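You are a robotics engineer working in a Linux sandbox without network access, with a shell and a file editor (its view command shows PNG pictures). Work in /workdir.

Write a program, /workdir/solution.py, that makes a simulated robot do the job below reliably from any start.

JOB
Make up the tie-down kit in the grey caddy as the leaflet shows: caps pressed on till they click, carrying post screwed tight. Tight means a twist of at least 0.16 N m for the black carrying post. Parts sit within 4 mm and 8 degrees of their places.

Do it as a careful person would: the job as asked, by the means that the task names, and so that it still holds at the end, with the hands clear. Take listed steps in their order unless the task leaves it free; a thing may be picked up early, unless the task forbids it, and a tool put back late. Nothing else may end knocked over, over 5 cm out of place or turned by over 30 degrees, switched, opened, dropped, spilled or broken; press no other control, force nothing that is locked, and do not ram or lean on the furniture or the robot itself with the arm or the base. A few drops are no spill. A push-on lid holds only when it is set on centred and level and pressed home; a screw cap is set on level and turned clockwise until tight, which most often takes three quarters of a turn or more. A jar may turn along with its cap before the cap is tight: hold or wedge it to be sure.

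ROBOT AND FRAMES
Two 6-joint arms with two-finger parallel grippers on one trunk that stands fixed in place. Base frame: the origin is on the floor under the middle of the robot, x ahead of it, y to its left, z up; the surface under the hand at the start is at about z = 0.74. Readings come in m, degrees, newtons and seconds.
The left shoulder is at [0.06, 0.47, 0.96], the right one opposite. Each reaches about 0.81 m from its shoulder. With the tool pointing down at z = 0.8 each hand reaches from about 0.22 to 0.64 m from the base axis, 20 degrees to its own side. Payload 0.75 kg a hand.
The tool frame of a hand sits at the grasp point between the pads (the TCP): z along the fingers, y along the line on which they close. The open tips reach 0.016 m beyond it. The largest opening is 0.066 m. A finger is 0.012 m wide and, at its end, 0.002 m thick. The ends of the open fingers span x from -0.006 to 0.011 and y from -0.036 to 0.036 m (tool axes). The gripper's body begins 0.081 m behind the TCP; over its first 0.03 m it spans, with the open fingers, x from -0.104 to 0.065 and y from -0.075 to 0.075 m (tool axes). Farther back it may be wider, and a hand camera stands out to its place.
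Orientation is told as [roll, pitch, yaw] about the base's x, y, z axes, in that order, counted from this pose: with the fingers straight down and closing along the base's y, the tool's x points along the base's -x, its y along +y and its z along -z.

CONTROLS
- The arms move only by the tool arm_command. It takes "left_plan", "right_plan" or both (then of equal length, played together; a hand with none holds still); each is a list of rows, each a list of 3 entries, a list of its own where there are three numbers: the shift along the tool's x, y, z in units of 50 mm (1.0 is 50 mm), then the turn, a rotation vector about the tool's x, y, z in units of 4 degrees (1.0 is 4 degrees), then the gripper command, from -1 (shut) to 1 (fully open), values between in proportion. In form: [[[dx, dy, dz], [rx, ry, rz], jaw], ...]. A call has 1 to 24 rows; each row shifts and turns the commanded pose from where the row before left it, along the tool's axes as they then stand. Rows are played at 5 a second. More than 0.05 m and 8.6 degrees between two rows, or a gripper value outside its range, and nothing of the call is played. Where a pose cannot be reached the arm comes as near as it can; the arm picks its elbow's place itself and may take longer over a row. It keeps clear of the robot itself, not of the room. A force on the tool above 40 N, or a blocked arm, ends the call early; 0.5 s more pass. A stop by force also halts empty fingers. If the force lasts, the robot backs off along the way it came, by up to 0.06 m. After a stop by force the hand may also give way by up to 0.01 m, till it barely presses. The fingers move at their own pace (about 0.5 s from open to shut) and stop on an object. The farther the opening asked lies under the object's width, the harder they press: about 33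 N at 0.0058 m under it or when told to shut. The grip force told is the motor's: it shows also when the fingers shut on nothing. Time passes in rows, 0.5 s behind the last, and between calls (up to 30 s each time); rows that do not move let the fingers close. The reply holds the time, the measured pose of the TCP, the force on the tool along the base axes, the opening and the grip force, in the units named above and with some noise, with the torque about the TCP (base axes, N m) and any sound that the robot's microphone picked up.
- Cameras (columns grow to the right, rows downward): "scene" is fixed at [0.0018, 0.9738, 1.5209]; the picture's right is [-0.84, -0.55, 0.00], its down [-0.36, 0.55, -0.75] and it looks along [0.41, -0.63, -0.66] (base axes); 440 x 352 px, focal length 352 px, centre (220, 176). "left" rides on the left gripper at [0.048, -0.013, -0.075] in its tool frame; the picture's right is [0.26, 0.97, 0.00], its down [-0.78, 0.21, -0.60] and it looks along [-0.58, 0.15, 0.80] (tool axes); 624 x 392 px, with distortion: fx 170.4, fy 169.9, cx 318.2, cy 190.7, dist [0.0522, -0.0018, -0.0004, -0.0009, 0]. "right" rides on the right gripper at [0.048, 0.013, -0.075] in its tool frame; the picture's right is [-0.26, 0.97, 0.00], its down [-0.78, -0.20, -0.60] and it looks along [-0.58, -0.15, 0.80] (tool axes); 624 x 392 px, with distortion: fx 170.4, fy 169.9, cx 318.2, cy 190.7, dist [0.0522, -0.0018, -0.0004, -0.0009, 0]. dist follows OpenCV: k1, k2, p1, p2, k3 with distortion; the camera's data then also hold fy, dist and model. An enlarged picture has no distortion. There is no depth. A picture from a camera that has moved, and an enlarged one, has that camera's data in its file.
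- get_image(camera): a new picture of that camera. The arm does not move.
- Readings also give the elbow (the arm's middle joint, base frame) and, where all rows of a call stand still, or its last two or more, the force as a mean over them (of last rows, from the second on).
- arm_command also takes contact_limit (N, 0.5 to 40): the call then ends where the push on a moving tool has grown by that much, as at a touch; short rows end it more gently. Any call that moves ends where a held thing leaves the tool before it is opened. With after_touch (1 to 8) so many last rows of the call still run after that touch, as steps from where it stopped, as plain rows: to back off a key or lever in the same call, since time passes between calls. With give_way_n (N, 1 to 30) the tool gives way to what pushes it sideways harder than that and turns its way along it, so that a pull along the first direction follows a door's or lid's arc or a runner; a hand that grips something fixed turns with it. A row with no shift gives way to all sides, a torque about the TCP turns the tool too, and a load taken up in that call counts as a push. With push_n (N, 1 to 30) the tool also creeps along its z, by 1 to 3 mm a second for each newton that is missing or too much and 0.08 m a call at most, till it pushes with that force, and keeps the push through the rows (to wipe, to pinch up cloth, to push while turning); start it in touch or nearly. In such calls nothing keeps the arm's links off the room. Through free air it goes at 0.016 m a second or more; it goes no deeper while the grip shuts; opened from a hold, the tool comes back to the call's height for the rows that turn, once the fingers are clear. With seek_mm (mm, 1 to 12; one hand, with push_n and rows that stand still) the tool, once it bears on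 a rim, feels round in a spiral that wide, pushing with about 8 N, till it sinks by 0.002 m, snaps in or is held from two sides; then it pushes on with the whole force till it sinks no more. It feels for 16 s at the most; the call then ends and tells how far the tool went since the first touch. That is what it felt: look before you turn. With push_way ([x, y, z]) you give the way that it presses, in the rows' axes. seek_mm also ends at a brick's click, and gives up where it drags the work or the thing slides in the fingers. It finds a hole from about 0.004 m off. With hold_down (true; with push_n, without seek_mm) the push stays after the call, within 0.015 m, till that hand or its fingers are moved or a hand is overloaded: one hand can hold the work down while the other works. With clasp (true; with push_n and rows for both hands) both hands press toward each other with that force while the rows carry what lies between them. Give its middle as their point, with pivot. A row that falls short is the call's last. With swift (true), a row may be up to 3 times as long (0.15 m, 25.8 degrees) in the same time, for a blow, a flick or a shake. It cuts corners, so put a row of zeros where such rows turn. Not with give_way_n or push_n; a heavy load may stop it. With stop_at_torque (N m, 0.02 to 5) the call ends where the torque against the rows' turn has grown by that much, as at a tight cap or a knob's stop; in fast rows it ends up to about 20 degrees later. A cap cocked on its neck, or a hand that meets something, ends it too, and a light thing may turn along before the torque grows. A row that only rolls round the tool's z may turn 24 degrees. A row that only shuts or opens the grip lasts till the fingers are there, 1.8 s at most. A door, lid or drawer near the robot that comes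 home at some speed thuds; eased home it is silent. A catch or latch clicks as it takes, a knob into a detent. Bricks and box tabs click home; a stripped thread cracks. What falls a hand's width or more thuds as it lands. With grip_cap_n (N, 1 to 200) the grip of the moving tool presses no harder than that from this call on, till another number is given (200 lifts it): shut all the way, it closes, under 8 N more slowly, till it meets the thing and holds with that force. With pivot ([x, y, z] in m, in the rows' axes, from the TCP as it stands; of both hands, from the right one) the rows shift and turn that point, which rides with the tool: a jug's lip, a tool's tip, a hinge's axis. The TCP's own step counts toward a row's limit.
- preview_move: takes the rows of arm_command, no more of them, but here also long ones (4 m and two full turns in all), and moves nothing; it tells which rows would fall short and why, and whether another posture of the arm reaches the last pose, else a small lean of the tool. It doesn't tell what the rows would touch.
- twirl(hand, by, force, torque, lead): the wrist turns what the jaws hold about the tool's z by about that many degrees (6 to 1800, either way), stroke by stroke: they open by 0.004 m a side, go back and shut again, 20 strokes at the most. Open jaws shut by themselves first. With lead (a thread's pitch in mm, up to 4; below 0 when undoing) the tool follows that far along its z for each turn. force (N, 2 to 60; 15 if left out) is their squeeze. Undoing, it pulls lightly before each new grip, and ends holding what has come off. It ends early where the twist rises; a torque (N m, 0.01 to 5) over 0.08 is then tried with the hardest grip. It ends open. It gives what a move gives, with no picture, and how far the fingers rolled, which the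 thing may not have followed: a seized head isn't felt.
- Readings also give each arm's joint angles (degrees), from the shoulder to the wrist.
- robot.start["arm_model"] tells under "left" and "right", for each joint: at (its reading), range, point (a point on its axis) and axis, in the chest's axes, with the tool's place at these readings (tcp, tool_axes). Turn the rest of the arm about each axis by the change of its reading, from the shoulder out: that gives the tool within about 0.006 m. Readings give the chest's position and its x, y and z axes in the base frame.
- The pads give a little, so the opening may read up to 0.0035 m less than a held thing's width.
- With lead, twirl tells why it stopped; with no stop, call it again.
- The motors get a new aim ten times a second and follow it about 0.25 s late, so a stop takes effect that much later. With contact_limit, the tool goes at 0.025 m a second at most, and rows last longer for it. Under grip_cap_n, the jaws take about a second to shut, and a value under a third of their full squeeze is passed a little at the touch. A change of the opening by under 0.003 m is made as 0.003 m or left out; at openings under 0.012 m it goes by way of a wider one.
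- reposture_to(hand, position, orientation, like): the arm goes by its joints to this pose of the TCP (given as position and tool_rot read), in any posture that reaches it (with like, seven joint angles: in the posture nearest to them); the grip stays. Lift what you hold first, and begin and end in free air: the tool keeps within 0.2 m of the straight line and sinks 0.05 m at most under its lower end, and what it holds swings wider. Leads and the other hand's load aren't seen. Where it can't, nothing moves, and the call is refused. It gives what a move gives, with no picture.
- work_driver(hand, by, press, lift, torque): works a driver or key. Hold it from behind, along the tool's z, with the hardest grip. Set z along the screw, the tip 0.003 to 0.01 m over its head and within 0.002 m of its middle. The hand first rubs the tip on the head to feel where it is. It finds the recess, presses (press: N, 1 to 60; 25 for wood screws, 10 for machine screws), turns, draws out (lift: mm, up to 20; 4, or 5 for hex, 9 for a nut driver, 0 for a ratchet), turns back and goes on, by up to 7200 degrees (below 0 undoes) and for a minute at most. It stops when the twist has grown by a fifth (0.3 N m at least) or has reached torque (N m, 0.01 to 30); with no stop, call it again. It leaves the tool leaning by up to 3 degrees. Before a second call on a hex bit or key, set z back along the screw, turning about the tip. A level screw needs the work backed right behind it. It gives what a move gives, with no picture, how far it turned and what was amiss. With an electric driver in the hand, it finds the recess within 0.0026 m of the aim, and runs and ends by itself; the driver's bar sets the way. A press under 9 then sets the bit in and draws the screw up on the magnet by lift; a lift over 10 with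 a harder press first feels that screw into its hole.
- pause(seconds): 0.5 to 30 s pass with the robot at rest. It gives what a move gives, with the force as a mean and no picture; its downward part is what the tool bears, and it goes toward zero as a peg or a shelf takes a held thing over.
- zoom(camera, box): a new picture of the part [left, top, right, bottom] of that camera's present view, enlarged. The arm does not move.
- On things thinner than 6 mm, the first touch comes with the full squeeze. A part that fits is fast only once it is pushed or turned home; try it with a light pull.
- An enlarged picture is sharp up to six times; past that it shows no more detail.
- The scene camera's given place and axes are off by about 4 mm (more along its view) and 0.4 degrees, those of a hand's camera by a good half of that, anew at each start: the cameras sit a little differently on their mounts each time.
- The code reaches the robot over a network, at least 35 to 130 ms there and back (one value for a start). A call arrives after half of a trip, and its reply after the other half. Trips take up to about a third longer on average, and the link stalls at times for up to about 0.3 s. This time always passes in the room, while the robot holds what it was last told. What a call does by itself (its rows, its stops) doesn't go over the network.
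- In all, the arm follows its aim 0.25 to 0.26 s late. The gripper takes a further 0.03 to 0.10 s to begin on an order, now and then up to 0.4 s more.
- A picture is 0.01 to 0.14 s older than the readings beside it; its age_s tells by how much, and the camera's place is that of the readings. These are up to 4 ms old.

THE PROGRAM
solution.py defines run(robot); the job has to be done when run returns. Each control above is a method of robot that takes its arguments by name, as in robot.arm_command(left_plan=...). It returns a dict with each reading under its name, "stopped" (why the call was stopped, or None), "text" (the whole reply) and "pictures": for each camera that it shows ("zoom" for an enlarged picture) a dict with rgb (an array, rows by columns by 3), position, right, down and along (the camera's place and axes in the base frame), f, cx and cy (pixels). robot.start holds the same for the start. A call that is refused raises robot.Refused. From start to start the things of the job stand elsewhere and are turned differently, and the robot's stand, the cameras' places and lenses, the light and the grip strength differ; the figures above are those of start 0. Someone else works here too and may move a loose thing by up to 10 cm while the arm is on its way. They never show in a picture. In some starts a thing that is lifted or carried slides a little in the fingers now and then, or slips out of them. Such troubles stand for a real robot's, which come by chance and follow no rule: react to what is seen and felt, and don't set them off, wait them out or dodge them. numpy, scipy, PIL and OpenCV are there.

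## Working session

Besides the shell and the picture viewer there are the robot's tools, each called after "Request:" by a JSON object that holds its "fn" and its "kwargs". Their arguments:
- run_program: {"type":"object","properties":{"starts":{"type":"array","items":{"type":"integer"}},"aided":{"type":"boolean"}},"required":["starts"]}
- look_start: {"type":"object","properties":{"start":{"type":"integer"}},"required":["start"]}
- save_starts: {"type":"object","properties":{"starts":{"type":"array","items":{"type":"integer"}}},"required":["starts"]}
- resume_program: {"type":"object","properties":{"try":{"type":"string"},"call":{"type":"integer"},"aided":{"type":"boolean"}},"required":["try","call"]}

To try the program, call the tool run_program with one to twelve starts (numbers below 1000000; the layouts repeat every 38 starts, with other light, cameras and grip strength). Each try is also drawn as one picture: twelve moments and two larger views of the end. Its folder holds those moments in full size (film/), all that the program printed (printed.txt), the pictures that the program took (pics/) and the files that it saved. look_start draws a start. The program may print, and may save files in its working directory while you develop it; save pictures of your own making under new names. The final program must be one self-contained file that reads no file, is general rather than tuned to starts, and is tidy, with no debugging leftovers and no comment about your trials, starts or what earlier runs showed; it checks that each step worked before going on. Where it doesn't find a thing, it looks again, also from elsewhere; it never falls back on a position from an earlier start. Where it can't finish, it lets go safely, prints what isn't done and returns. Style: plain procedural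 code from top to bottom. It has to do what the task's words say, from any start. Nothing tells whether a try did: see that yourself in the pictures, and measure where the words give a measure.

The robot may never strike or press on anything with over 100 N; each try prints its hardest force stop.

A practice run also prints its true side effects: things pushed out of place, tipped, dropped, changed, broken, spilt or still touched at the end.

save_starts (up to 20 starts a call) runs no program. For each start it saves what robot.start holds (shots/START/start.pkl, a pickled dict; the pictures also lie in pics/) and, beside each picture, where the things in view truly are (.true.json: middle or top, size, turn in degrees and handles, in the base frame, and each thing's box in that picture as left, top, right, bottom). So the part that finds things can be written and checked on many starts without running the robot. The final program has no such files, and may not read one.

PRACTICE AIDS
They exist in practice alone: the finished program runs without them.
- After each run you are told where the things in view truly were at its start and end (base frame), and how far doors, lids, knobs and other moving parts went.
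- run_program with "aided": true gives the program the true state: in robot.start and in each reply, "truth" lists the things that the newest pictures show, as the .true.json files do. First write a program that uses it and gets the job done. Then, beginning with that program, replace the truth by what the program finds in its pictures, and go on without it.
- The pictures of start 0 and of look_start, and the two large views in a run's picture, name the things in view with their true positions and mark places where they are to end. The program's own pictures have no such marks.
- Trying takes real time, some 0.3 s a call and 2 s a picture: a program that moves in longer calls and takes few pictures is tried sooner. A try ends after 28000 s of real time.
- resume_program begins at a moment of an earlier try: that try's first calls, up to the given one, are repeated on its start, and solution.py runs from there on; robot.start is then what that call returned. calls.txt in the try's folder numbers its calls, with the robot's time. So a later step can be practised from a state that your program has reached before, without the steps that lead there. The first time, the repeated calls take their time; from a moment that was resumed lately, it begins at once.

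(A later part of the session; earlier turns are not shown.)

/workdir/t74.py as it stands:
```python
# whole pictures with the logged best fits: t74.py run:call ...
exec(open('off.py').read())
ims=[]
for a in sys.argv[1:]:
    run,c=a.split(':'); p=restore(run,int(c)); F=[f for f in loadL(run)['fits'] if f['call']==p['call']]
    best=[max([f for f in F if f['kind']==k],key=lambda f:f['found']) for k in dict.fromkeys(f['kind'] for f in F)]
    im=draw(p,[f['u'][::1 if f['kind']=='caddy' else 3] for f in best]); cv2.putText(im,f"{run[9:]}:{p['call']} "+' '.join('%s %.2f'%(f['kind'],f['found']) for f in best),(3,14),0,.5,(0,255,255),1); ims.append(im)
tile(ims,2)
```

```bash
cd /workdir && cat src/20_models.py src/75_take.py
```

```text
# ---------------------------------------------------------------- shapes (drawn in mm)

def ring(x, y, z, r, n=32, phase=0.0):
    a = np.arange(n) * 2 * np.pi / n + phase
    return np.stack([x + r * np.cos(a), y + r * np.sin(a), np.full(n, z)], 1) * MM


def rect(x, y, z, half_x, half_y):
    return np.array([[x + i * half_x, y + j * half_y, z] for i, j in ((-1, -1), (1, -1), (1, 1), (-1, 1))]) * MM


def prism(top, foot=0.0):
    return np.vstack([top, top * [1, 1, 0] + [0, 0, foot * MM]])


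def lathe(profile, n=40, phase=0.0):
    return np.vstack([ring(0, 0, z, r, n, phase) for z, r in profile])


def marks(step, on_top=(), round_side=(), strokes=()):
    """Points on edges, their directions and the way they face; the pattern's own tone lies to their left.

    Loops are closed and face up or outward; a stroke is given by its two ends and the way it faces.
    """
    strokes = [np.array(stroke) * MM for stroke in strokes]
    for n, loop in enumerate([*on_top, *round_side]):
        strokes += [(a, b, [0, 0, 1] if n < len(on_top) else (a + b) * [1, 1, 0])
                    for a, b in zip(loop, np.roll(loop, -1, 0))]
    found = []
    for a, b, facing in strokes:
        count = max(1, round(norm(b - a) / (step * MM)))
        found += [(a + (b - a) * (i + 0.5) / count, (b - a) / norm(b - a), facing / norm(facing)) for i in range(count)]
    return np.array(found).reshape(-1, 3, 3).transpose(1, 0, 2)


def hook_solids():
    """A wire that runs round the small eye, along the bar and round the big loop."""
    eye = np.linspace(343 * DEG, np.pi / 2 - BAR_ANGLE, 14)
    loop = np.linspace(-np.pi / 2 - BAR_ANGLE, 117 * DEG, 16)
    around = np.arange(12) * np.pi / 6
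    cuts = []
    for x, r, angles, sign in ((-34, 10, eye, 1), (25.5, 18, loop, -1)):
        for a in angles:
            reach = r + sign * 3.9 * np.cos(around)
            cuts.append(np.stack([x + reach * np.cos(a), reach * np.sin(a), 4 + 3.9 * np.sin(around)], 1) * MM)
    return [np.vstack(pair) for pair in zip(cuts, cuts[1:])]


def guard_strokes(held):
    """A held guard shows all its edges. Else a side looks dark only from well in front, and then its foot is the outline."""
    foot, up = np.array([(21, 21, 0), (-21, 21, 0), (-21, 17, 0), (17, 17, 0), (17, -21, 0), (21, -21, 0)]), [0, 0, 44.6]
    strokes = []
    for a, b in zip(foot, np.roll(foot, -1, 0)):
        outward = np.cross(b - a, [0, 0, 1]) / norm(b - a)
        top, side = ([0, 0, 1], outward + [0, 0, 0.12]) if held else ([0, 0, 0.45] - outward, outward - [0, 0, 0.06])
        strokes += [(a + up, b + up, top), (a, b, side)]
        if held and norm(b - a) > 10:
            strokes.append((a + up, a, side) if a.min() < 0 else (b, b + up, side))
    return strokes


def finger_solids(gap):
    """Both fingers in the tool frame: first the two tips, then their roots."""
    cuts = [(15.5, -1, 9, 0, 1.2), (-27, -15.8, 17.8, 4, 19.4), (-42, -22, 27, 5, 27), (-68, -17, 24, 5, 27)]
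    return [np.array([(x, side * (gap / MM / 2 + y), z) for z, x0, x1, y0, y1 in piece
                      for x in (x0, x1) for y in (y0, y1)]) * MM
            for piece in (cuts[:2], cuts[1:]) for side in (-1, 1)]


BAR_ANGLE = np.arcsin(28 / 59.5)
FLOOR = 8
CORNERS = ((1, 1), (-1, 1), (-1, -1), (1, -1))
RIBS = (-78, -26, 26, 78)
POST_LENGTH = 102
RIM = 25.4
RIBS_AND_PEGS = ([rect(x, -47, 22, 10.6, 1.2) for x in RIBS]
                 + [ring(x - 33.9, 62, 28, 4.6, 12) for x in (-54, 54)]
                 + [ring(x + 25.5, 62, 27.4, 12.4, 24) for x in (-54, 54)])
CADDY_TOPS = (RIBS_AND_PEGS + [rect(136 * i, 76 * j, 22.5, 12.6, 12.6) for i, j in CORNERS]
              + [ring(x, 0, 69.2, 3.7, 12) for x in (-95, 95)] + [ring(0, 0, 12, 17.8), ring(0, 0, 24.4, 3, 8)])
SPINDLES = [ring(x, 0, 59, 5.7, 12) for x in (-95, 95)]
CADDY_WALLS = [rect(158 * i, 0, RIM, 2, 100) for i in (-1, 1)] + [rect(0, 98 * j, RIM, 160, 2) for j in (-1, 1)]
GUARD_TOPS = rect(0, 18.7, 45, 20.5, 1.8), rect(18.7, 0, 45, 1.8, 20.5)
COIL = [lathe([(0, 26.6), (0.5, 27), (24.3, 27), (24.8, 26.6)])]
SOLIDS = {
    "caddy": [prism(top) for top in CADDY_TOPS + SPINDLES + CADDY_WALLS + [rect(0, 0, FLOOR, 160, 100)]],
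    "fittings": [prism(top, FLOOR) for top in CADDY_TOPS + SPINDLES],
    "buckle": [prism(rect(0, 0, 14, 17, 23))],
    "buckle top": [prism(rect(-15.1, 0, 13.9, 1.8, 22.8), 13), prism(rect(15.1, 0, 13.9, 1.8, 22.8), 13),
                   prism(rect(0, 20.4, 6.5, 13.5, 2.1), 6), prism(rect(0, -4.9, 12.5, 13.5, 15.5), 7),
                   prism(rect(0, -19, 3, 13.5, 2.5), 2.5)],
    "lever": [prism(rect(0, -4.9, 12.5, 12.3, 15.5), 5)],
    "hook": hook_solids(),
    "blue": COIL,
    "yellow": COIL,
    "cap": [lathe([(0, 15), (14.5, 15)])],
    "guard": [np.vstack([prism(rect(0, 19, 44.3, 21, 2)), GUARD_TOPS[0]]),
              np.vstack([prism(rect(19, 0, 44.3, 2, 21)), GUARD_TOPS[1]])],
    "guard top": [prism(top, 44.6) for top in GUARD_TOPS],
    "post": [lathe([(0, 17.6), (5.2, 17.6)]), lathe([(5, 8.2), (75, 8)], 20), lathe([(75, 8), (81.5, 12.3)], 20),
             lathe([(81, 15), (83, 19.8), (98, 19.8), (POST_LENGTH, 15.8)], 8, np.pi / 8)],
}

POINTS = {kind: np.vstack(solids) for kind, solids in SOLIDS.items()}
MIDDLES = {kind: (points.min(0) + points.max(0)) / 2 for kind, points in POINTS.items()}

# What is matched against pictures: the outline of some solids, and marked edges.
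PATTERNS = {kind: (solids, marks(1)) for kind, solids in SOLIDS.items()}
PATTERNS["caddy"] = [], marks(3.5, CADDY_TOPS + [rect(0, 0, RIM, 160.2, 100.2), rect(0, 0, RIM, 155.9, 95.9)[::-1]])
PATTERNS["buckle"] = [], marks(1.5, [rect(x, 0, 13.7, 1.7, 22.8) for x in (-15.1, 15.1)] + [rect(0, 20.4, 6.5, 12, 2.1)])
PATTERNS["lever"] = [], marks(0.7, strokes=[
    ((13, -19, 13.7), (13, 1, 13.7), (0, 0, 1)), ((-13, 1, 13.7), (-13, -19, 13.7), (0, 0, 1)),
    ((10, 10.4, 12.5), (-10, 10.4, 12.5), (0, -1, 0.4)), ((-10, -20.3, 5.5), (10, -20.3, 5.5), (0, -1, 0.3)),
    ((-10, -20, 12.5), (10, -20, 12.5), (0, 1, 0.2)), ((10, 10.4, 5.5), (-10, 10.4, 5.5), (0, 1, 0.1))])
PATTERNS["guard"] = [], marks(0.6, strokes=guard_strokes(held=False))
PATTERNS["held guard"] = [], marks(0.6, strokes=guard_strokes(held=True))
PATTERNS["finger"] = finger_solids(OPEN)[:2], marks(1)
PATTERNS["blue"] = PATTERNS["yellow"] = COIL, marks(
    1.2, [ring(0, 0, 25, 9.1, 64)[::-1]], [ring(0, 0, 17.2, 27.2, 64)[::-1], ring(0, 0, 9.8, 27.2, 64)])
CADDY_POINTS = PATTERNS["caddy"][1][0]

# How each kind may lie on the table (the first is the way it goes in), and the turns that leave it the same.
LYING_POST = shift(-POST_LENGTH / 2 * MM, 0, 18 * MM) @ spin(1, np.pi / 2)
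RESTS = {kind: [np.eye(4)] for kind in SOLIDS}
RESTS["post"].append(LYING_POST)
ROUND = ("blue", "yellow", "cap")
PLAIN = ("buckle", "guard", "post")
FLIPS = {kind: shift(0, 0, 2 * MIDDLES[kind][2]) @ spin(1, np.pi) for kind in ("buckle", "hook", "cap")}
TIPPING = {"buckle": 55, "hook": 65, "blue": 48, "yellow": 48, "cap": 45, "guard": 14, "post": 12}

# The leaflet's steps: each part and its place in the caddy's frame.
SEATS = ([("buckle", flat(x * MM, -62 * MM, FLOOR * MM, 0)) for x in RIBS]
         + [("hook", flat(x * MM, 62 * MM, (FLOOR + z) * MM, 0)) for z in (0, 8) for x in (-54, 54)]
         + [(kind, flat(x * MM, 0, (FLOOR + z) * MM, 0))
            for kind, z in (("blue", 0), ("yellow", 25), ("cap", 50)) for x in (-95, 95)]
         + [("guard", flat(133.6 * i * MM, 73.6 * j * MM, FLOOR * MM, n * np.pi / 2))
            for n, (i, j) in enumerate(CORNERS)]
         + [("post", flat(0, 0, 14.5 * MM, 0))])


# ---------------------------------------------------------------- taking and setting down

def grip(hand, kind, pose, grasp):
    """Shuts the fingers on a thing at a measured pose."""
    arm, goal = arms[hand], pose @ grasp["pose"]
    cell["handled"] = True
    top = TABLE + RIM * MM if kind == "caddy" else apply(pose, POINTS[kind])[:, 2].max()
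    over = top - apply(goal, TIP)[:, 2].min()
    move(hand, raised(goal, over + 12 * MM), wide_gap(grasp["width"]))
    align(hand, raised(goal, over + 3 * MM), 1.5 * MM)
    lower(hand, goal)
    stay(hand, 3, 0.0)
    if abs(arm["gap"] + 1 * MM - grasp["width"]) > grasp["play"] or arm["gap"] < 1 * MM:
        stay(hand, 2, wide_gap(grasp["width"]))
        raise Trouble(f"the grip missed the {kind}")
    held = inv(grasp["pose"] @ nudge(offset(goal, tool(hand)) * [1, 0, 1, 0, 1, 0]))
    arm["load"] = {"kind": kind, "held": held, "taken": held, "width": arm["gap"] + 1 * MM, "gap": arm["gap"],
                   "pinch": shift(*PINCH) @ spin(1, np.arctan2(-goal[2, 0], -goal[2, 2]))}


def drag(hand, touch, way):
    """Presses the shut fingertips on a part and drags it along the table."""
    move(hand, raised(touch, 0.014), 0.0)
    align(hand, raised(touch, 0.007), 1.5 * MM)
    lower(hand, raised(touch, -3 * MM))
    move(hand, shift(*way) @ tool(hand), step=0.005, push_n=5, push_way=list(-tool(hand)[2, :3]))
    resync(hand)
    move(hand, raised(tool(hand), 0.02), step=0.01)


def take(part, seat):
    """Picks a part up for the next leg of its way. Returns the hand and where the leg ends, as plan does."""
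    kind, looker = part["kind"], None
    for looks in range(8):
        cell["last seen"] = part["pose"]
        cost, hand, grasp, stop = plan(part, seat, 0.25 * looks ** 2)
        if cost >= BLOCKED:
            break
        ready = looker == hand and poised(hand, part["pose"] @ grasp["pose"])
        if ready and not grasp["width"]:
            drag(hand, pose @ grasp["pose"], (stop - part["pose"])[:3, 3])
            part["pose"], looker = stop, None
            continue
        if ready:
            forget(part)
            cell["misses"] += [part] * bool(part["stray"])
            grip(hand, kind, pose, grasp)
            move(hand, raised(pose @ grasp["pose"], 0.016), step=0.01)
            return hand, stop
        clear_way_for(hand)
        draw_heights()
        travel(hand, lookout(part["pose"] @ grasp["pose"]), OPEN)
        stay(hand)
        looker, pose = hand, inspect(hand, part)
        if pose is None:
            break
    forget(part)
    cell["misses"].append(part)
    raise Trouble(f"no way to take the {kind} to its place" if cost >= BLOCKED else f"the {kind} isn't where it was")


def holding(hand):
    load = arms[hand]["load"]
    return bool(load) and arms[hand]["gap"] > max(load["gap"] - 4 * MM, load["gap"] / 2)


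def load_pose(hand):
    return tool(hand) @ arms[hand]["load"]["held"]


def refit_load(pic):
    """Refits the held part's pose in the fingers; where it doesn't show as it was taken, it has slid or swung there."""
    arm, load = arms[pic["hand"]], pic["load"]
    kind = {"buckle": "lever", "guard": "held guard"}.get(load["kind"], load["kind"])
    pinch, usual = inv(arm["mount"]) @ load["pinch"], inv(arm["mount"]) @ load["taken"]
    cover = hidden(pic, with_load=False)

    def refit(start, mm, degrees):
        sigma = np.r_[1.8 * MM, 0.7 * MM, mm * MM, 0.8 * DEG, degrees * DEG, 0.8 * DEG]
        T, found, _ = fit(pic, kind, start, screened(pic, kind, start), sigma, (8, 5, 3.5, 2.5, 2), inv(start) @ pinch)
        shown, due = (len(edges(pic, PATTERNS[kind], pose, cover)[0]) + 1 for pose in (T, usual))
        slid = offset(pinch, T @ inv(usual) @ pinch) * [1, 0, 1, 0, 1, 0]
        unlikely = norm(slid / spread(100, 200)) + max(0, -slid[2] - 1.5 * MM) / (10 * MM)
        return found * min(1, 1.2 * shown / due) - unlikely, T, slid

    found, T, _ = refit(usual, 0.5, 0.5)
    if found < 0.75:
        poses = pinch @ spin(1, np.arange(-36, 37, 4) * DEG) @ inv(pinch) @ usual
        shifts = grid(1 * MM, (pinch[:3, 0], -10 * MM, 10 * MM), (pinch[:3, 2], -3 * MM, 14 * MM))
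        starts = scan(pic, kind, poses, shifts, cover, 2.5)[:4] + [T]
        if load["kind"] == "guard":
            starts += scan(pic, kind, poses, shifts / 4, cover, 2.5)[:3]
        better, moved, slid = max((refit(start, 1.8, 2.5) for start in starts), key=lambda result: result[0])
        if better > max(found + 0.15, 0.45):
            found, T, load["taken"] = better, moved, load["pinch"] @ nudge(slid) @ inv(load["pinch"]) @ load["taken"]
    load.update(held=arm["mount"] @ T, sure=found > 0.6)


def look_at_load(hand):
    """A picture of the held part, by which its pose in the fingers is renewed."""
    load = arms[hand]["load"]
    stay(hand)
    if not holding(hand):
        raise Trouble(f"the {load['kind']} has left the fingers")
    pic = look(hand, centre(load["kind"], load_pose(hand)), 1.7)
    refit_load(pic)
    return pic


def aim_for(hand, pose):
    """The pose for the held part, turned as suits the arm if it is round."""
    load = arms[hand]["load"]
    poses = pose @ TURNS[load["kind"]]
    tools = poses @ inv(load["held"])
    cost = costs(hand, raised(tools, 3 * MM), easy_gap(load["width"]))
    return poses[(cost + 0.15 * np.abs(joints_for(hand, tools)[:, 5] - arms[hand]["q"][5])).argmin()]


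def let_go(hand, rise):
    load = arms[hand]["load"]
    arms[hand]["load"] = None
    stay(hand, 3, easy_gap(load["width"]))
    move(hand, raised(tool(hand), rise), step=0.01)


def set_down(hand, stop):
    """Puts the held part on the table; returns it as a loose part."""
    load = arms[hand]["load"]
    kind = load["kind"]
    draw_heights()
    pose = aim_for(hand, stop)
    travel(hand, raised(pose, 0.016) @ inv(load["held"]))
    look_at_load(hand)
    if not can_be_at(hand, pose @ inv(load["held"])):
        raise Trouble(f"the {kind} has swung in the fingers")
    move(hand, raised(pose, 0.012) @ inv(load["held"]))
    lower(hand, raised(pose, -1.5 * MM) @ inv(load["held"]))
    if load_pose(hand)[2, 3] > pose[2, 3] + 9 * MM and not load.get("blocked"):
        load["blocked"] = True
        raise Trouble(f"something is in the {kind}'s way")
    cell.update({"last seen": pose, "at seat": False})
    cell["misses"] = [part for part in cell["misses"] if apart(part["pose"], pose) > 0.05]
    let_go(hand, 0.04)
    if lean_of(kind, pose) > TIPPING[kind] * DEG:
        raise Trouble(f"the {kind} isn't upright yet")
    loose.append({"kind": kind, "pose": laid_flat(kind, pose), "score": 1.0, "stray": False})
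    return loose[-1]


def put_aside(hand):
    """Sets the held part down on the bare table, where that is easiest."""
    load = arms[hand]["load"]
    draw_heights()
    stop = best_stop(load["kind"], [(0.0, hand, {"pose": inv(load["held"]), "width": load["width"]})], tool(hand)[:3, 3])[3]
    if stop is None:
        raise Trouble(f"there is no room to set the {load['kind']} down")
    set_down(hand, stop)
```

```bash
cd /workdir && rm -f v/a.png && (ulimit -v 3000000; timeout 550 python3 t74.py 038_start239:160 038_start239:164 038_start239:185 038_start239:187) && grep -n "" runs/038_start239/out.txt | sed -n 1,60p | cut -c1-200; cat t87.py t88.py off.py x/log.py
```

```text
1:#128 156s survey [432.9 258.4 270.4] blue(525,478|0.73) blue(448,757|0.72) buckle(286,-214|0.86) buckle(379,-284|0.83) buckle(381,-16|0.80) buckle(227,-66|0.74) cap(367,644|0.85) cap(300,490|0.83) g
2:#128 156s    left [ 0.7 -0.   0.4  0.3  0.2 -0.1 -0.5 -1.2 -0.6 -0.5  0.3 -0.3 -0.2 -0.  -0. ] [ 3.4  0.9 -4.6]
3:#128 156s    right [-0.7  0.  -1.3  0.4  0.1 -0.4 -0.8 -1.7 -2.7 -0.6 -0.1  1.   0.3 -0.  -0.1] [-1.6 -3.1  1.8]
4:#128 156s   plan buckle [381.2 -16.2 747. ]  cost 0.5 left w34 tilt 10 stop None
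5:#135 201s   plan buckle [379.6 -17.4 747. ]  cost 2.0 left w34 tilt 10 stop None
6:#140 212s   plan buckle [379.3 -18.7 747. ]  cost 1.7 left w34 tilt 10 stop None
7:#150 230s    held moved [-6.3 -0.3  3.2  0.5  6.7  0.3] [0.56, 0.87, 0.92, 0.93, 0.91, 0.9]
8:#160 239s buckle: 1.0 mm aside, 3.7 mm above, 1.2 degrees off its seat
9:#164 244s    let go: found 0.64 4.7 mm aside, 4.7 mm above, 4.5 degrees
10:#164 244s the buckle doesn't sit on its seat
11:#185 269s    let go: found 0.88 3.8 mm aside, 3.8 mm above, 4.9 degrees
12:#187 270s    let go: found 0.90 3.7 mm aside, 3.8 mm above, 5.5 degrees
13:#187 270s   plan buckle [ 286.3 -213.9  747. ]  cost 2.9 right w34 tilt 1 stop [336. -24.]
14:#193 285s   plan buckle [ 287.7 -211.9  747. ]  cost 3.0 right w34 tilt 1 stop [336. -24.]
15:#207 306s   plan buckle [336. -24. 747.]  cost 0.4 left w34 tilt 1 stop None
16:#213 319s   plan buckle [335.7 -23.4 747. ]  cost 0.4 left w34 tilt 1 stop None
17:#230 342s buckle: 1.0 mm aside, 1.1 mm above, 0.3 degrees off its seat
18:#234 347s    let go: found 0.85 1.0 mm aside, -1.1 mm above, 0.5 degrees
19:#234 347s   plan buckle [ 378.9 -284.1  747. ]  cost 2.8 right w34 tilt 1 stop [336. -24.]
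20:#240 361s   plan buckle [ 380.2 -280.9  747. ]  cost 2.9 right w34 tilt 1 stop [336. -24.]
21:#254 383s   plan buckle [336. -24. 747.]  cost 0.3 left w34 tilt 10 stop None
22:#261 398s   plan buckle [335.8 -24.  747. ]  cost 0.3 left w34 tilt 10 stop None
23:#274 416s buckle: 1.2 mm aside, 1.4 mm above, 0.4 degrees off its seat
24:#278 421s    let go: found 0.89 1.0 mm aside, -1.9 mm above, 0.9 degrees
25:#278 421s   plan buckle [227.1 -65.7 747. ]  cost 3.5 left w46 tilt 10 stop None
26:#282 429s   plan buckle [229.6 -62.5 747. ]  cost 3.6 left w46 tilt 10 stop None
27:#297 450s buckle: 1.6 mm aside, 1.3 mm above, 0.4 degrees off its seat
28:#301 455s    let go: found 0.92 2.4 mm aside, -1.0 mm above, 1.3 degrees
29:#301 455s   plan hook [246.8  39.5 743.9]  cost 0.3 left w8 tilt 10 stop None
30:#305 467s   plan hook [247.7  39.2 744. ]  cost 0.3 left w8 tilt 10 stop None
31:#320 488s hook: 1.6 mm aside, 0.2 mm above, 0.4 degrees off its seat
32:#324 494s    let go: found 0.94 1.2 mm aside, 1.0 mm above, 0.7 degrees
33:#324 494s   plan hook [ 341.9 -130.3  743.9]  cost 2.1 left w8 tilt 28 stop None
34:#328 506s   plan hook [ 342.6 -129.6  744. ]  cost 2.0 left w8 tilt 28 stop None
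35:#343 527s hook: 1.4 mm aside, 1.8 mm above, 0.5 degrees off its seat
36:#347 533s    let go: found 0.91 1.8 mm aside, 1.3 mm above, 0.6 degrees
37:#347 533s   plan hook [ 537.  -208.4  743.9]  cost 3.8 right w8 tilt 20 stop [300.   0.]
38:#353 554s   plan hook [ 538.4 -207.4  744. ]  cost 3.8 right w8 tilt 20 stop [300.   0.]
39:#367 578s   plan hook [300.1  -0.2 744. ]  cost 0.1 left w8 tilt 1 stop None
40:#373 591s   plan hook [300.   -0.4 744. ]  cost 0.1 left w8 tilt 1 stop None
41:#388 612s hook: 0.6 mm aside, 1.8 mm above, 0.4 degrees off its seat
42:#392 617s    let go: found 0.93 1.1 mm aside, 0.8 mm above, 1.7 degrees
43:#392 617s   plan hook [549.4 -17.7 743.9]  cost 4.7 right w8 tilt 28 stop [348.  16.]
44:#399 636s   plan hook [548.8 -18.  744. ]  cost 4.7 right w8 tilt 28 stop [348.  16.]
45:#413 660s   plan hook [347.9  16.2 744. ]  cost 0.1 left w8 tilt 1 stop None
46:#419 673s   plan hook [348.3  15.8 744. ]  cost 0.1 left w8 tilt 1 stop None
47:#432 691s hook: 0.6 mm aside, 1.2 mm above, 0.9 degrees off its seat
48:#436 696s    let go: found 0.93 0.6 mm aside, 0.8 mm above, 0.5 degrees
49:#436 696s   plan blue [524.9 477.8 752.4]  cost 0.0 left w54 tilt 1 stop None
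50:#441 705s   plan blue [522.8 478.8 752.4]  cost 0.0 left w54 tilt 1 stop None
51:#458 728s blue: 0.5 mm aside, 1.1 mm above, 0.3 degrees off its seat
52:#462 733s    let go: found 0.83 0.1 mm aside, 0.5 mm above, 0.1 degrees
53:#462 733s   plan blue [448.4 757.2 752.4]  cost 0.0 left w54 tilt 1 stop None
54:#466 740s   plan blue [447.3 756.4 752.4]  cost 0.0 left w54 tilt 1 stop None
55:#482 767s blue: 0.7 mm aside, 1.5 mm above, 0.2 degrees off its seat
56:#486 772s    let go: found 0.86 0.7 mm aside, 0.4 mm above, 0.2 degrees
57:#486 772s   plan yellow [418.6 517.4 752.4]  cost 0.0 left w54 tilt 1 stop None
58:#490 778s   plan yellow [416.7 516.6 752.4]  cost 0.0 left w54 tilt 1 stop None
59:#504 797s yellow: 0.6 mm aside, 1.0 mm above, 0.3 degrees off its seat
60:#508 802s    let go: found 0.93 0.8 mm aside, 0.1 mm above, 0.1 degrees
# on_seat rules for buckles, with displaced seats as negatives
exec(open('off.py').read())
np.set_printoptions(precision=1,suppress=True,linewidth=200)
PATTERNS['bars']=[],marks(1.0,[rect(x,0,13.7,1.7,22.8) for x in (-15.1,15.1)])
_t=tone
def tone(pic,kind,rgb): return _t(pic,'buckle' if kind=='bars' else kind,rgb)
CASES={'ok':np.eye(4),'y+9':shift(0,9*MM,0),'y-9':shift(0,-9*MM,0),'z9':shift(0,0,-9*MM),'x8':shift(8*MM,0,0),'flip':spin(2,np.pi)@shift(0,0,0),
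 'tilt':inv(shift(0,-23*MM,0)@spin(0,20*DEG)@shift(0,23*MM,0))}
R={}
for d in sorted(glob.glob('runs/'+sys.argv[1]+'*')):
    run=os.path.basename(d); L=loadL(run); k=0
    for c,P in L['pics'].items():
        if P['by'][-1]!='on_seat' or len(P['seated'])>3 or k>7 or (run,c)==('034_start205',383): continue
        k+=1; pic=restore(run,c); seat=SEATS[len(seated)][1]; draw_heights()
        F=[f for f in L['fits'] if f['call']==c and f['kind']=='caddy']
        if not F: continue
        caddy=camera(pic)@F[-1]['T']
        for name,D in CASES.items():
            T=inv(camera(pic))@caddy@seat@D; row=[]
            for kind,sz,st,reach in (('buckle',2,2,(10,6,4,2.5,2)),('lever',2,2,(10,6,4,2.5,2)),('lever',.4,.5,(10,6,4,2.5,2)),('bars',1,1,(10,6,4,2.5,2)),('lever',.4,.5,(7,4,3))):
                T1,f,_=fit(pic,kind,T,screened(pic,kind,inv(camera(pic))@caddy@seat),np.r_[2*MM,2*MM,sz*MM,st*DEG,st*DEG,4*DEG],reach); dd=offset(T,T1)/spread(1,1); row.append([f,*dd[:3],norm(dd[3:])])
            R.setdefault(name,[]).append((run[9:]+':%d'%c,np.array(row)))
pickle.dump(R,open('/tmp/b_%s.pkl'%sys.argv[1],'wb'))
import pickle,numpy as np
np.set_printoptions(precision=2,suppress=True,linewidth=200)
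A,B=[pickle.load(open('/tmp/b_%s.pkl'%k,'rb')) for k in ('034','035')]
R={k:np.array([r[1] for r in A[k]+B[k]]) for k in A}; names=[r[0] for r in A['ok']+B['ok']]
print(len(names))
for v in range(5): print(v,*[np.percentile(R['ok'][:,v],q,0) for q in (0,3,50,97,100)])
def rule(X,v,f,a,z): return (X[:,v,0]>=f)&(np.hypot(X[:,v,1],X[:,v,2])<a)&(abs(X[:,v,3])<z)&(X[:,v,4]<7)
rules={'old':lambda X:rule(X,0,.58,3.6,3.4),'either':lambda X:rule(X,0,.58,3.6,3.4)|rule(X,1,.7,3.6,3.4),
 'flat':lambda X:rule(X,2,.7,4.5,3.4),'flat.6':lambda X:rule(X,2,.6,4.5,3.4),'flat2':lambda X:rule(X,4,.7,4.5,3.4),'b|flat':lambda X:rule(X,0,.58,3.6,3.4)|rule(X,2,.7,4.5,3.4),'bars':lambda X:rule(X,3,.7,4.5,3.4),
 'wide':lambda X:rule(X,0,.66,6,4.5),'bars&flat':lambda X:rule(X,3,.6,5,3.4)&rule(X,2,.55,5,3.4),'wide&flat':lambda X:rule(X,0,.6,6,4.5)&rule(X,2,.55,5,3.4)}
for n,r in rules.items(): print('%10s'%n,' '.join('%s %d'%(k,r(X).sum()) for k,X in R.items()),[names[i] for i in np.flatnonzero(~r(R['ok']))][:6])
print()
for a,b in ((0,2),(3,2),(0,1),(3,1)):
    def val(X): return np.where((np.hypot(X[:,a,1],X[:,a,2])<6)&(abs(X[:,a,3])<4.5)&(X[:,a,4]<7)&(np.hypot(X[:,b,1],X[:,b,2])<(4.5 if b==2 else 6)),X[:,a,0]+X[:,b,0],0)
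    v=np.sort(val(R['ok'])); print(a,b,v[:6])
    for th in (1.3,1.4,1.5): print('    ',th,' '.join('%s %d'%(k,(val(X)>th).sum()) for k,X in R.items()))
exec(open('/workdir/vl.py').read().split("if __name__")[0])
wrap=lambda a:(a+np.pi)%(2*np.pi)-np.pi
import copy,functools,time
loadL=functools.lru_cache(3)(loadL)
NAME={'hook':'hook','blue strap':'blue','yellow':'yellow','cap':'cap','guard':'guard','buckle':'buckle','post':'post','caddy':'caddy'}
def restore(run,call,image=True):
    L=loadL(run); call=min(L['pics'],key=lambda c:abs(c-call)); P=copy.deepcopy(L['pics'][call]); h=P['hand']
    if 'given mount' not in arms['left']: setup(0)
    cell.update(state=P['state'],covariance=P['cov'].astype(float),bare=L['bare'].copy(),table=L['table'],heard='',misses=[],fallen=set()); cell['was bare']=L['bare'].copy(); cell['bin']=L['bin'] if 'bin' in L else L['table']*0
    for k,hh in enumerate(HANDS):
        last=([P]+[p for p in L['pics'].values() if p['hand']==hh])[-1]
        arms[hh].update(errors=cell['state'][15*k:15*k+15],mat=last['mat'],mount=last['mount'],load=None,q=last['q'])
    arms[h].update(q=P['q'],gap=P['gap'],load=P['load']); loose[:]=P['loose']; doubtful[:]=P.get('doubtful',[]); seated[:]=P['seated']
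    if not image: return P
    p=picof(run,L,call); p.update(hand=h,q=P['q'],gap=P['gap'],load=P['load'],P=P,call=call)
    return p
def truths(p):
    return [([v for k,v in NAME.items() if k in t['name']][0],np.array(t['centre']),t['yaw'],t['tilt']) for t in (p.get('truth') or []) if any(k in t['name'] for k in NAME)]
def calls_by(run,name): return [c for c,P in loadL(run)['pics'].items() if name in P['by']]

# ======================== development harness
import pickle, traceback, builtins, time as _time
np.set_printoptions(precision=1, suppress=True, linewidth=200)
_L = dict(calls=[], fits=[], lag=[], n=0, npic=0, t=0, truth=[], out=[])
def print(*a):
    _L['out'].append('#%d %.0fs ' % (_L['n'], _L['t']) + ' '.join(map(str, a)))
class _Rec:
    def __init__(s, r): s.r = r; s.start = r.start; s.Refused = r.Refused
    def __getattr__(s, name):
        def f(**k):
            r = getattr(s.r, name)(**k); _L['n'] += 1; _L['t'] = r.get('t', _L['t'])
            if name != 'zoom': _L['last'] = r
            if 'truth' in r: _L['truth'] = r['truth']
            for p in r['pictures'].values(): p['call'] = _L['n']; p['truth'] = r.get('truth')
            _L['calls'].append((name, k, dict(r, pictures={c: {a: b for a, b in p.items() if a != 'rgb'} for c, p in r['pictures'].items()})))
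            extra = [x for x in r if not x.startswith(('left', 'right', 'chest')) and x not in ('t', 'text', 'stopped', 'pictures', 'truth')]
            extra = [x for x in extra if x != 'stops so far']
            if name not in ('zoom', 'preview_move') and (extra or r['stopped']): 'force on the tool changed' in str(r['stopped']) and not r.get('heard') or print('   !', name, {x[:60]: str(r[x])[:150] for x in extra if x != 'stops so far'} or '', r['stopped'] if not extra else '')
            return r
        return f
_fit = fit
def fit(pic, kind, T, cover, sigma, *a, **k):
    res = _fit(pic, kind, T, cover, sigma, *a, **k)
    shape = k.get('pattern') or PATTERNS[kind]
    _L['fits'].append(dict(call=pic.get('call'), kind=kind, T0=T, T=res[0], found=float(res[1]), info=res[2], hand=pic['hand'], q=pic['q'], gap=pic['gap'], C=camera(pic),
                           mount=arms[pic['hand']]['mount'], u=edges(pic, shape, res[0], cover)[1].astype(np.float32), truth=pic.get('truth'), by=traceback.extract_stack(limit=2)[0].name, sigma=sigma, args=a, cover=cv2.imencode('.png', cover)[1]))
    return res
_follow = follow
def follow(hand, path, *a, **k):
    q0 = arms[hand]['q']; r = _follow(hand, path, *a, **k)
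    _L['lag'].append(dict(h=hand, call=_L['n'], q0=q0, before=path[-2] if len(path) > 1 else q0, goal=path[-1], q=arms[hand]['q'], aim=arms[hand]['aim'], F=_L['last'][hand + '_force'], opt=k, load=bool(arms[hand]['load']), by=traceback.extract_stack(limit=3)[0].name))
    return r
_plan = plan
def plan(part, seat, *a):
    r = _plan(part, seat, *a)
    if traceback.extract_stack(limit=2)[0].name == 'take' and r[2]:
        G = part['pose'] @ r[2]['pose']
        print('  plan', part['kind'], centre(part['kind'], part['pose']) / MM, 'STRAY' * bool(part['stray']), 'cost %.1f' % r[0], r[1], 'w%d' % round(r[2]['width'] / MM), 'tilt %.0f' % (np.arccos(-G[2, 2] * .9999) / DEG), 'stop', None if r[3] is None else r[3][:2, 3] / MM)
    return r
_survey = survey
def survey():
    r = _survey()
    print('survey', cell['state'][30:] / [MM, MM, DEG], ' '.join('%s(%.0f,%.0f|%.2f)' % (p['kind'], *centre(p['kind'], p['pose'])[:2] / MM, p['score']) for p in sorted(loose, key=lambda p: p['kind'])), '??', ' '.join('%s(%.0f,%.0f|%.2f)' % (p['kind'], *centre(p['kind'], p['pose'])[:2] / MM, p['score']) for p in doubtful))
    cv2.imwrite('map%d.png' % _L['n'], (cell['bare'] * 120 + cell['table'] * 100).astype(np.uint8))
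    for h in HANDS: print('  ', h, arms[h]['errors'] / np.r_[MM, MM, MM, [DEG] * 6, spread(1, 1)], (arms[h]['mount'] - arms[h]['given mount'])[:3, 3] / MM)
    return r
_ta = tumbled_at
def tumbled_at(pics, place, kind, before):
    s, P = _ta(pics, place, kind, before); c = centre(kind, P)
    tr = [(t['centre'], t['yaw'], t['tilt']) for p in pics[:1] for t in p.get('truth') or [] if kind in t['name'] and norm(np.array(t['centre']) - c) < .04]
    print('  stray?', kind, '%.2f' % s, c / MM, 'lean %.0f' % (np.arccos(P[2, 2] * .9999) / DEG), 'in' if over_caddy(c) else 'out', tr[:1])
    return s, P
_lal = look_at_load
def look_at_load(hand, *a):
    h0 = arms[hand]['load']['held']; n = len(_L['fits']); pic = _lal(hand, *a); P = shift(*PINCH)
    d = offset(P, arms[hand]['load']['held'] @ inv(h0) @ P) / spread(1, 1); f = [round(x['found'], 2) for x in _L['fits'][n:]]
    _L.setdefault('held', []).append((_L['n'], arms[hand]['load']['kind'], d, f))
    if norm(d[:3]) > 2.5 or norm(d[3:]) > 4 or max(f) < .5: print('   held moved', d, f)
    return pic
import copy
_look = look
def look(hand, point=None, zoom=1.0):
    pic = _look(hand, point, zoom); a = arms[hand]
    _L.setdefault('pics', {})[_L['n']] = copy.deepcopy(dict(hand=hand, q=pic['q'], gap=pic['gap'], load=pic['load'], mount=a['mount'], mat=a.get('mat'), state=cell['state'], cov=cell['covariance'].astype(np.float32), point=point, zoom=zoom,
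        seated=seated, loose=loose, doubtful=doubtful, last=cell.get('last seen'), by=[f.name for f in traceback.extract_stack(limit=4)[:3]], part=_L.get('part')))
    return pic
_inspect = inspect
def inspect(hand, part):
    _L['part'] = copy.deepcopy(part); r = _inspect(hand, part); _L['part'] = None; return r
_run = run
def run(robot):
    t0 = _time.time(); robot = _Rec(robot)
    try: globals().get('trial', _run)(robot)
    except Exception: print(traceback.format_exc())
    _L.update(final=_L['truth'], nseated=len(seated), caddy=caddy_pose(), bare=cell.get('bare'), table=cell.get('table'), bin=cell.get('bin'))
    open('out.txt', 'w').write('\n'.join(_L['out']))
    pickle.dump(_L, open('L.pkl', 'wb'))
    builtins.print('seated', len(seated), 'real s', round(_time.time() - t0), (_L['out'] or [''])[-1][-60:].replace('\n', ' '))
_misfit = misfit
def misfit(kind, pose, seat):
    aside, above, angle = _misfit(kind, pose, seat)
    if traceback.extract_stack(limit=2)[0].name == 'insert':
        print(f"{kind}: {aside / MM:.1f} mm aside, {above / MM:.1f} mm above, {angle / DEG:.1f} degrees off its seat")
    else:
        found = max(f['found'] for f in _L['fits'][{'post': -3, 'buckle': -2}.get(kind, -1):])
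        print(f"   let go: found {found:.2f} {aside / MM:.1f} mm aside, {above / MM:.1f} mm above, {angle / DEG:.1f} degrees")
    return aside, above, angle
```

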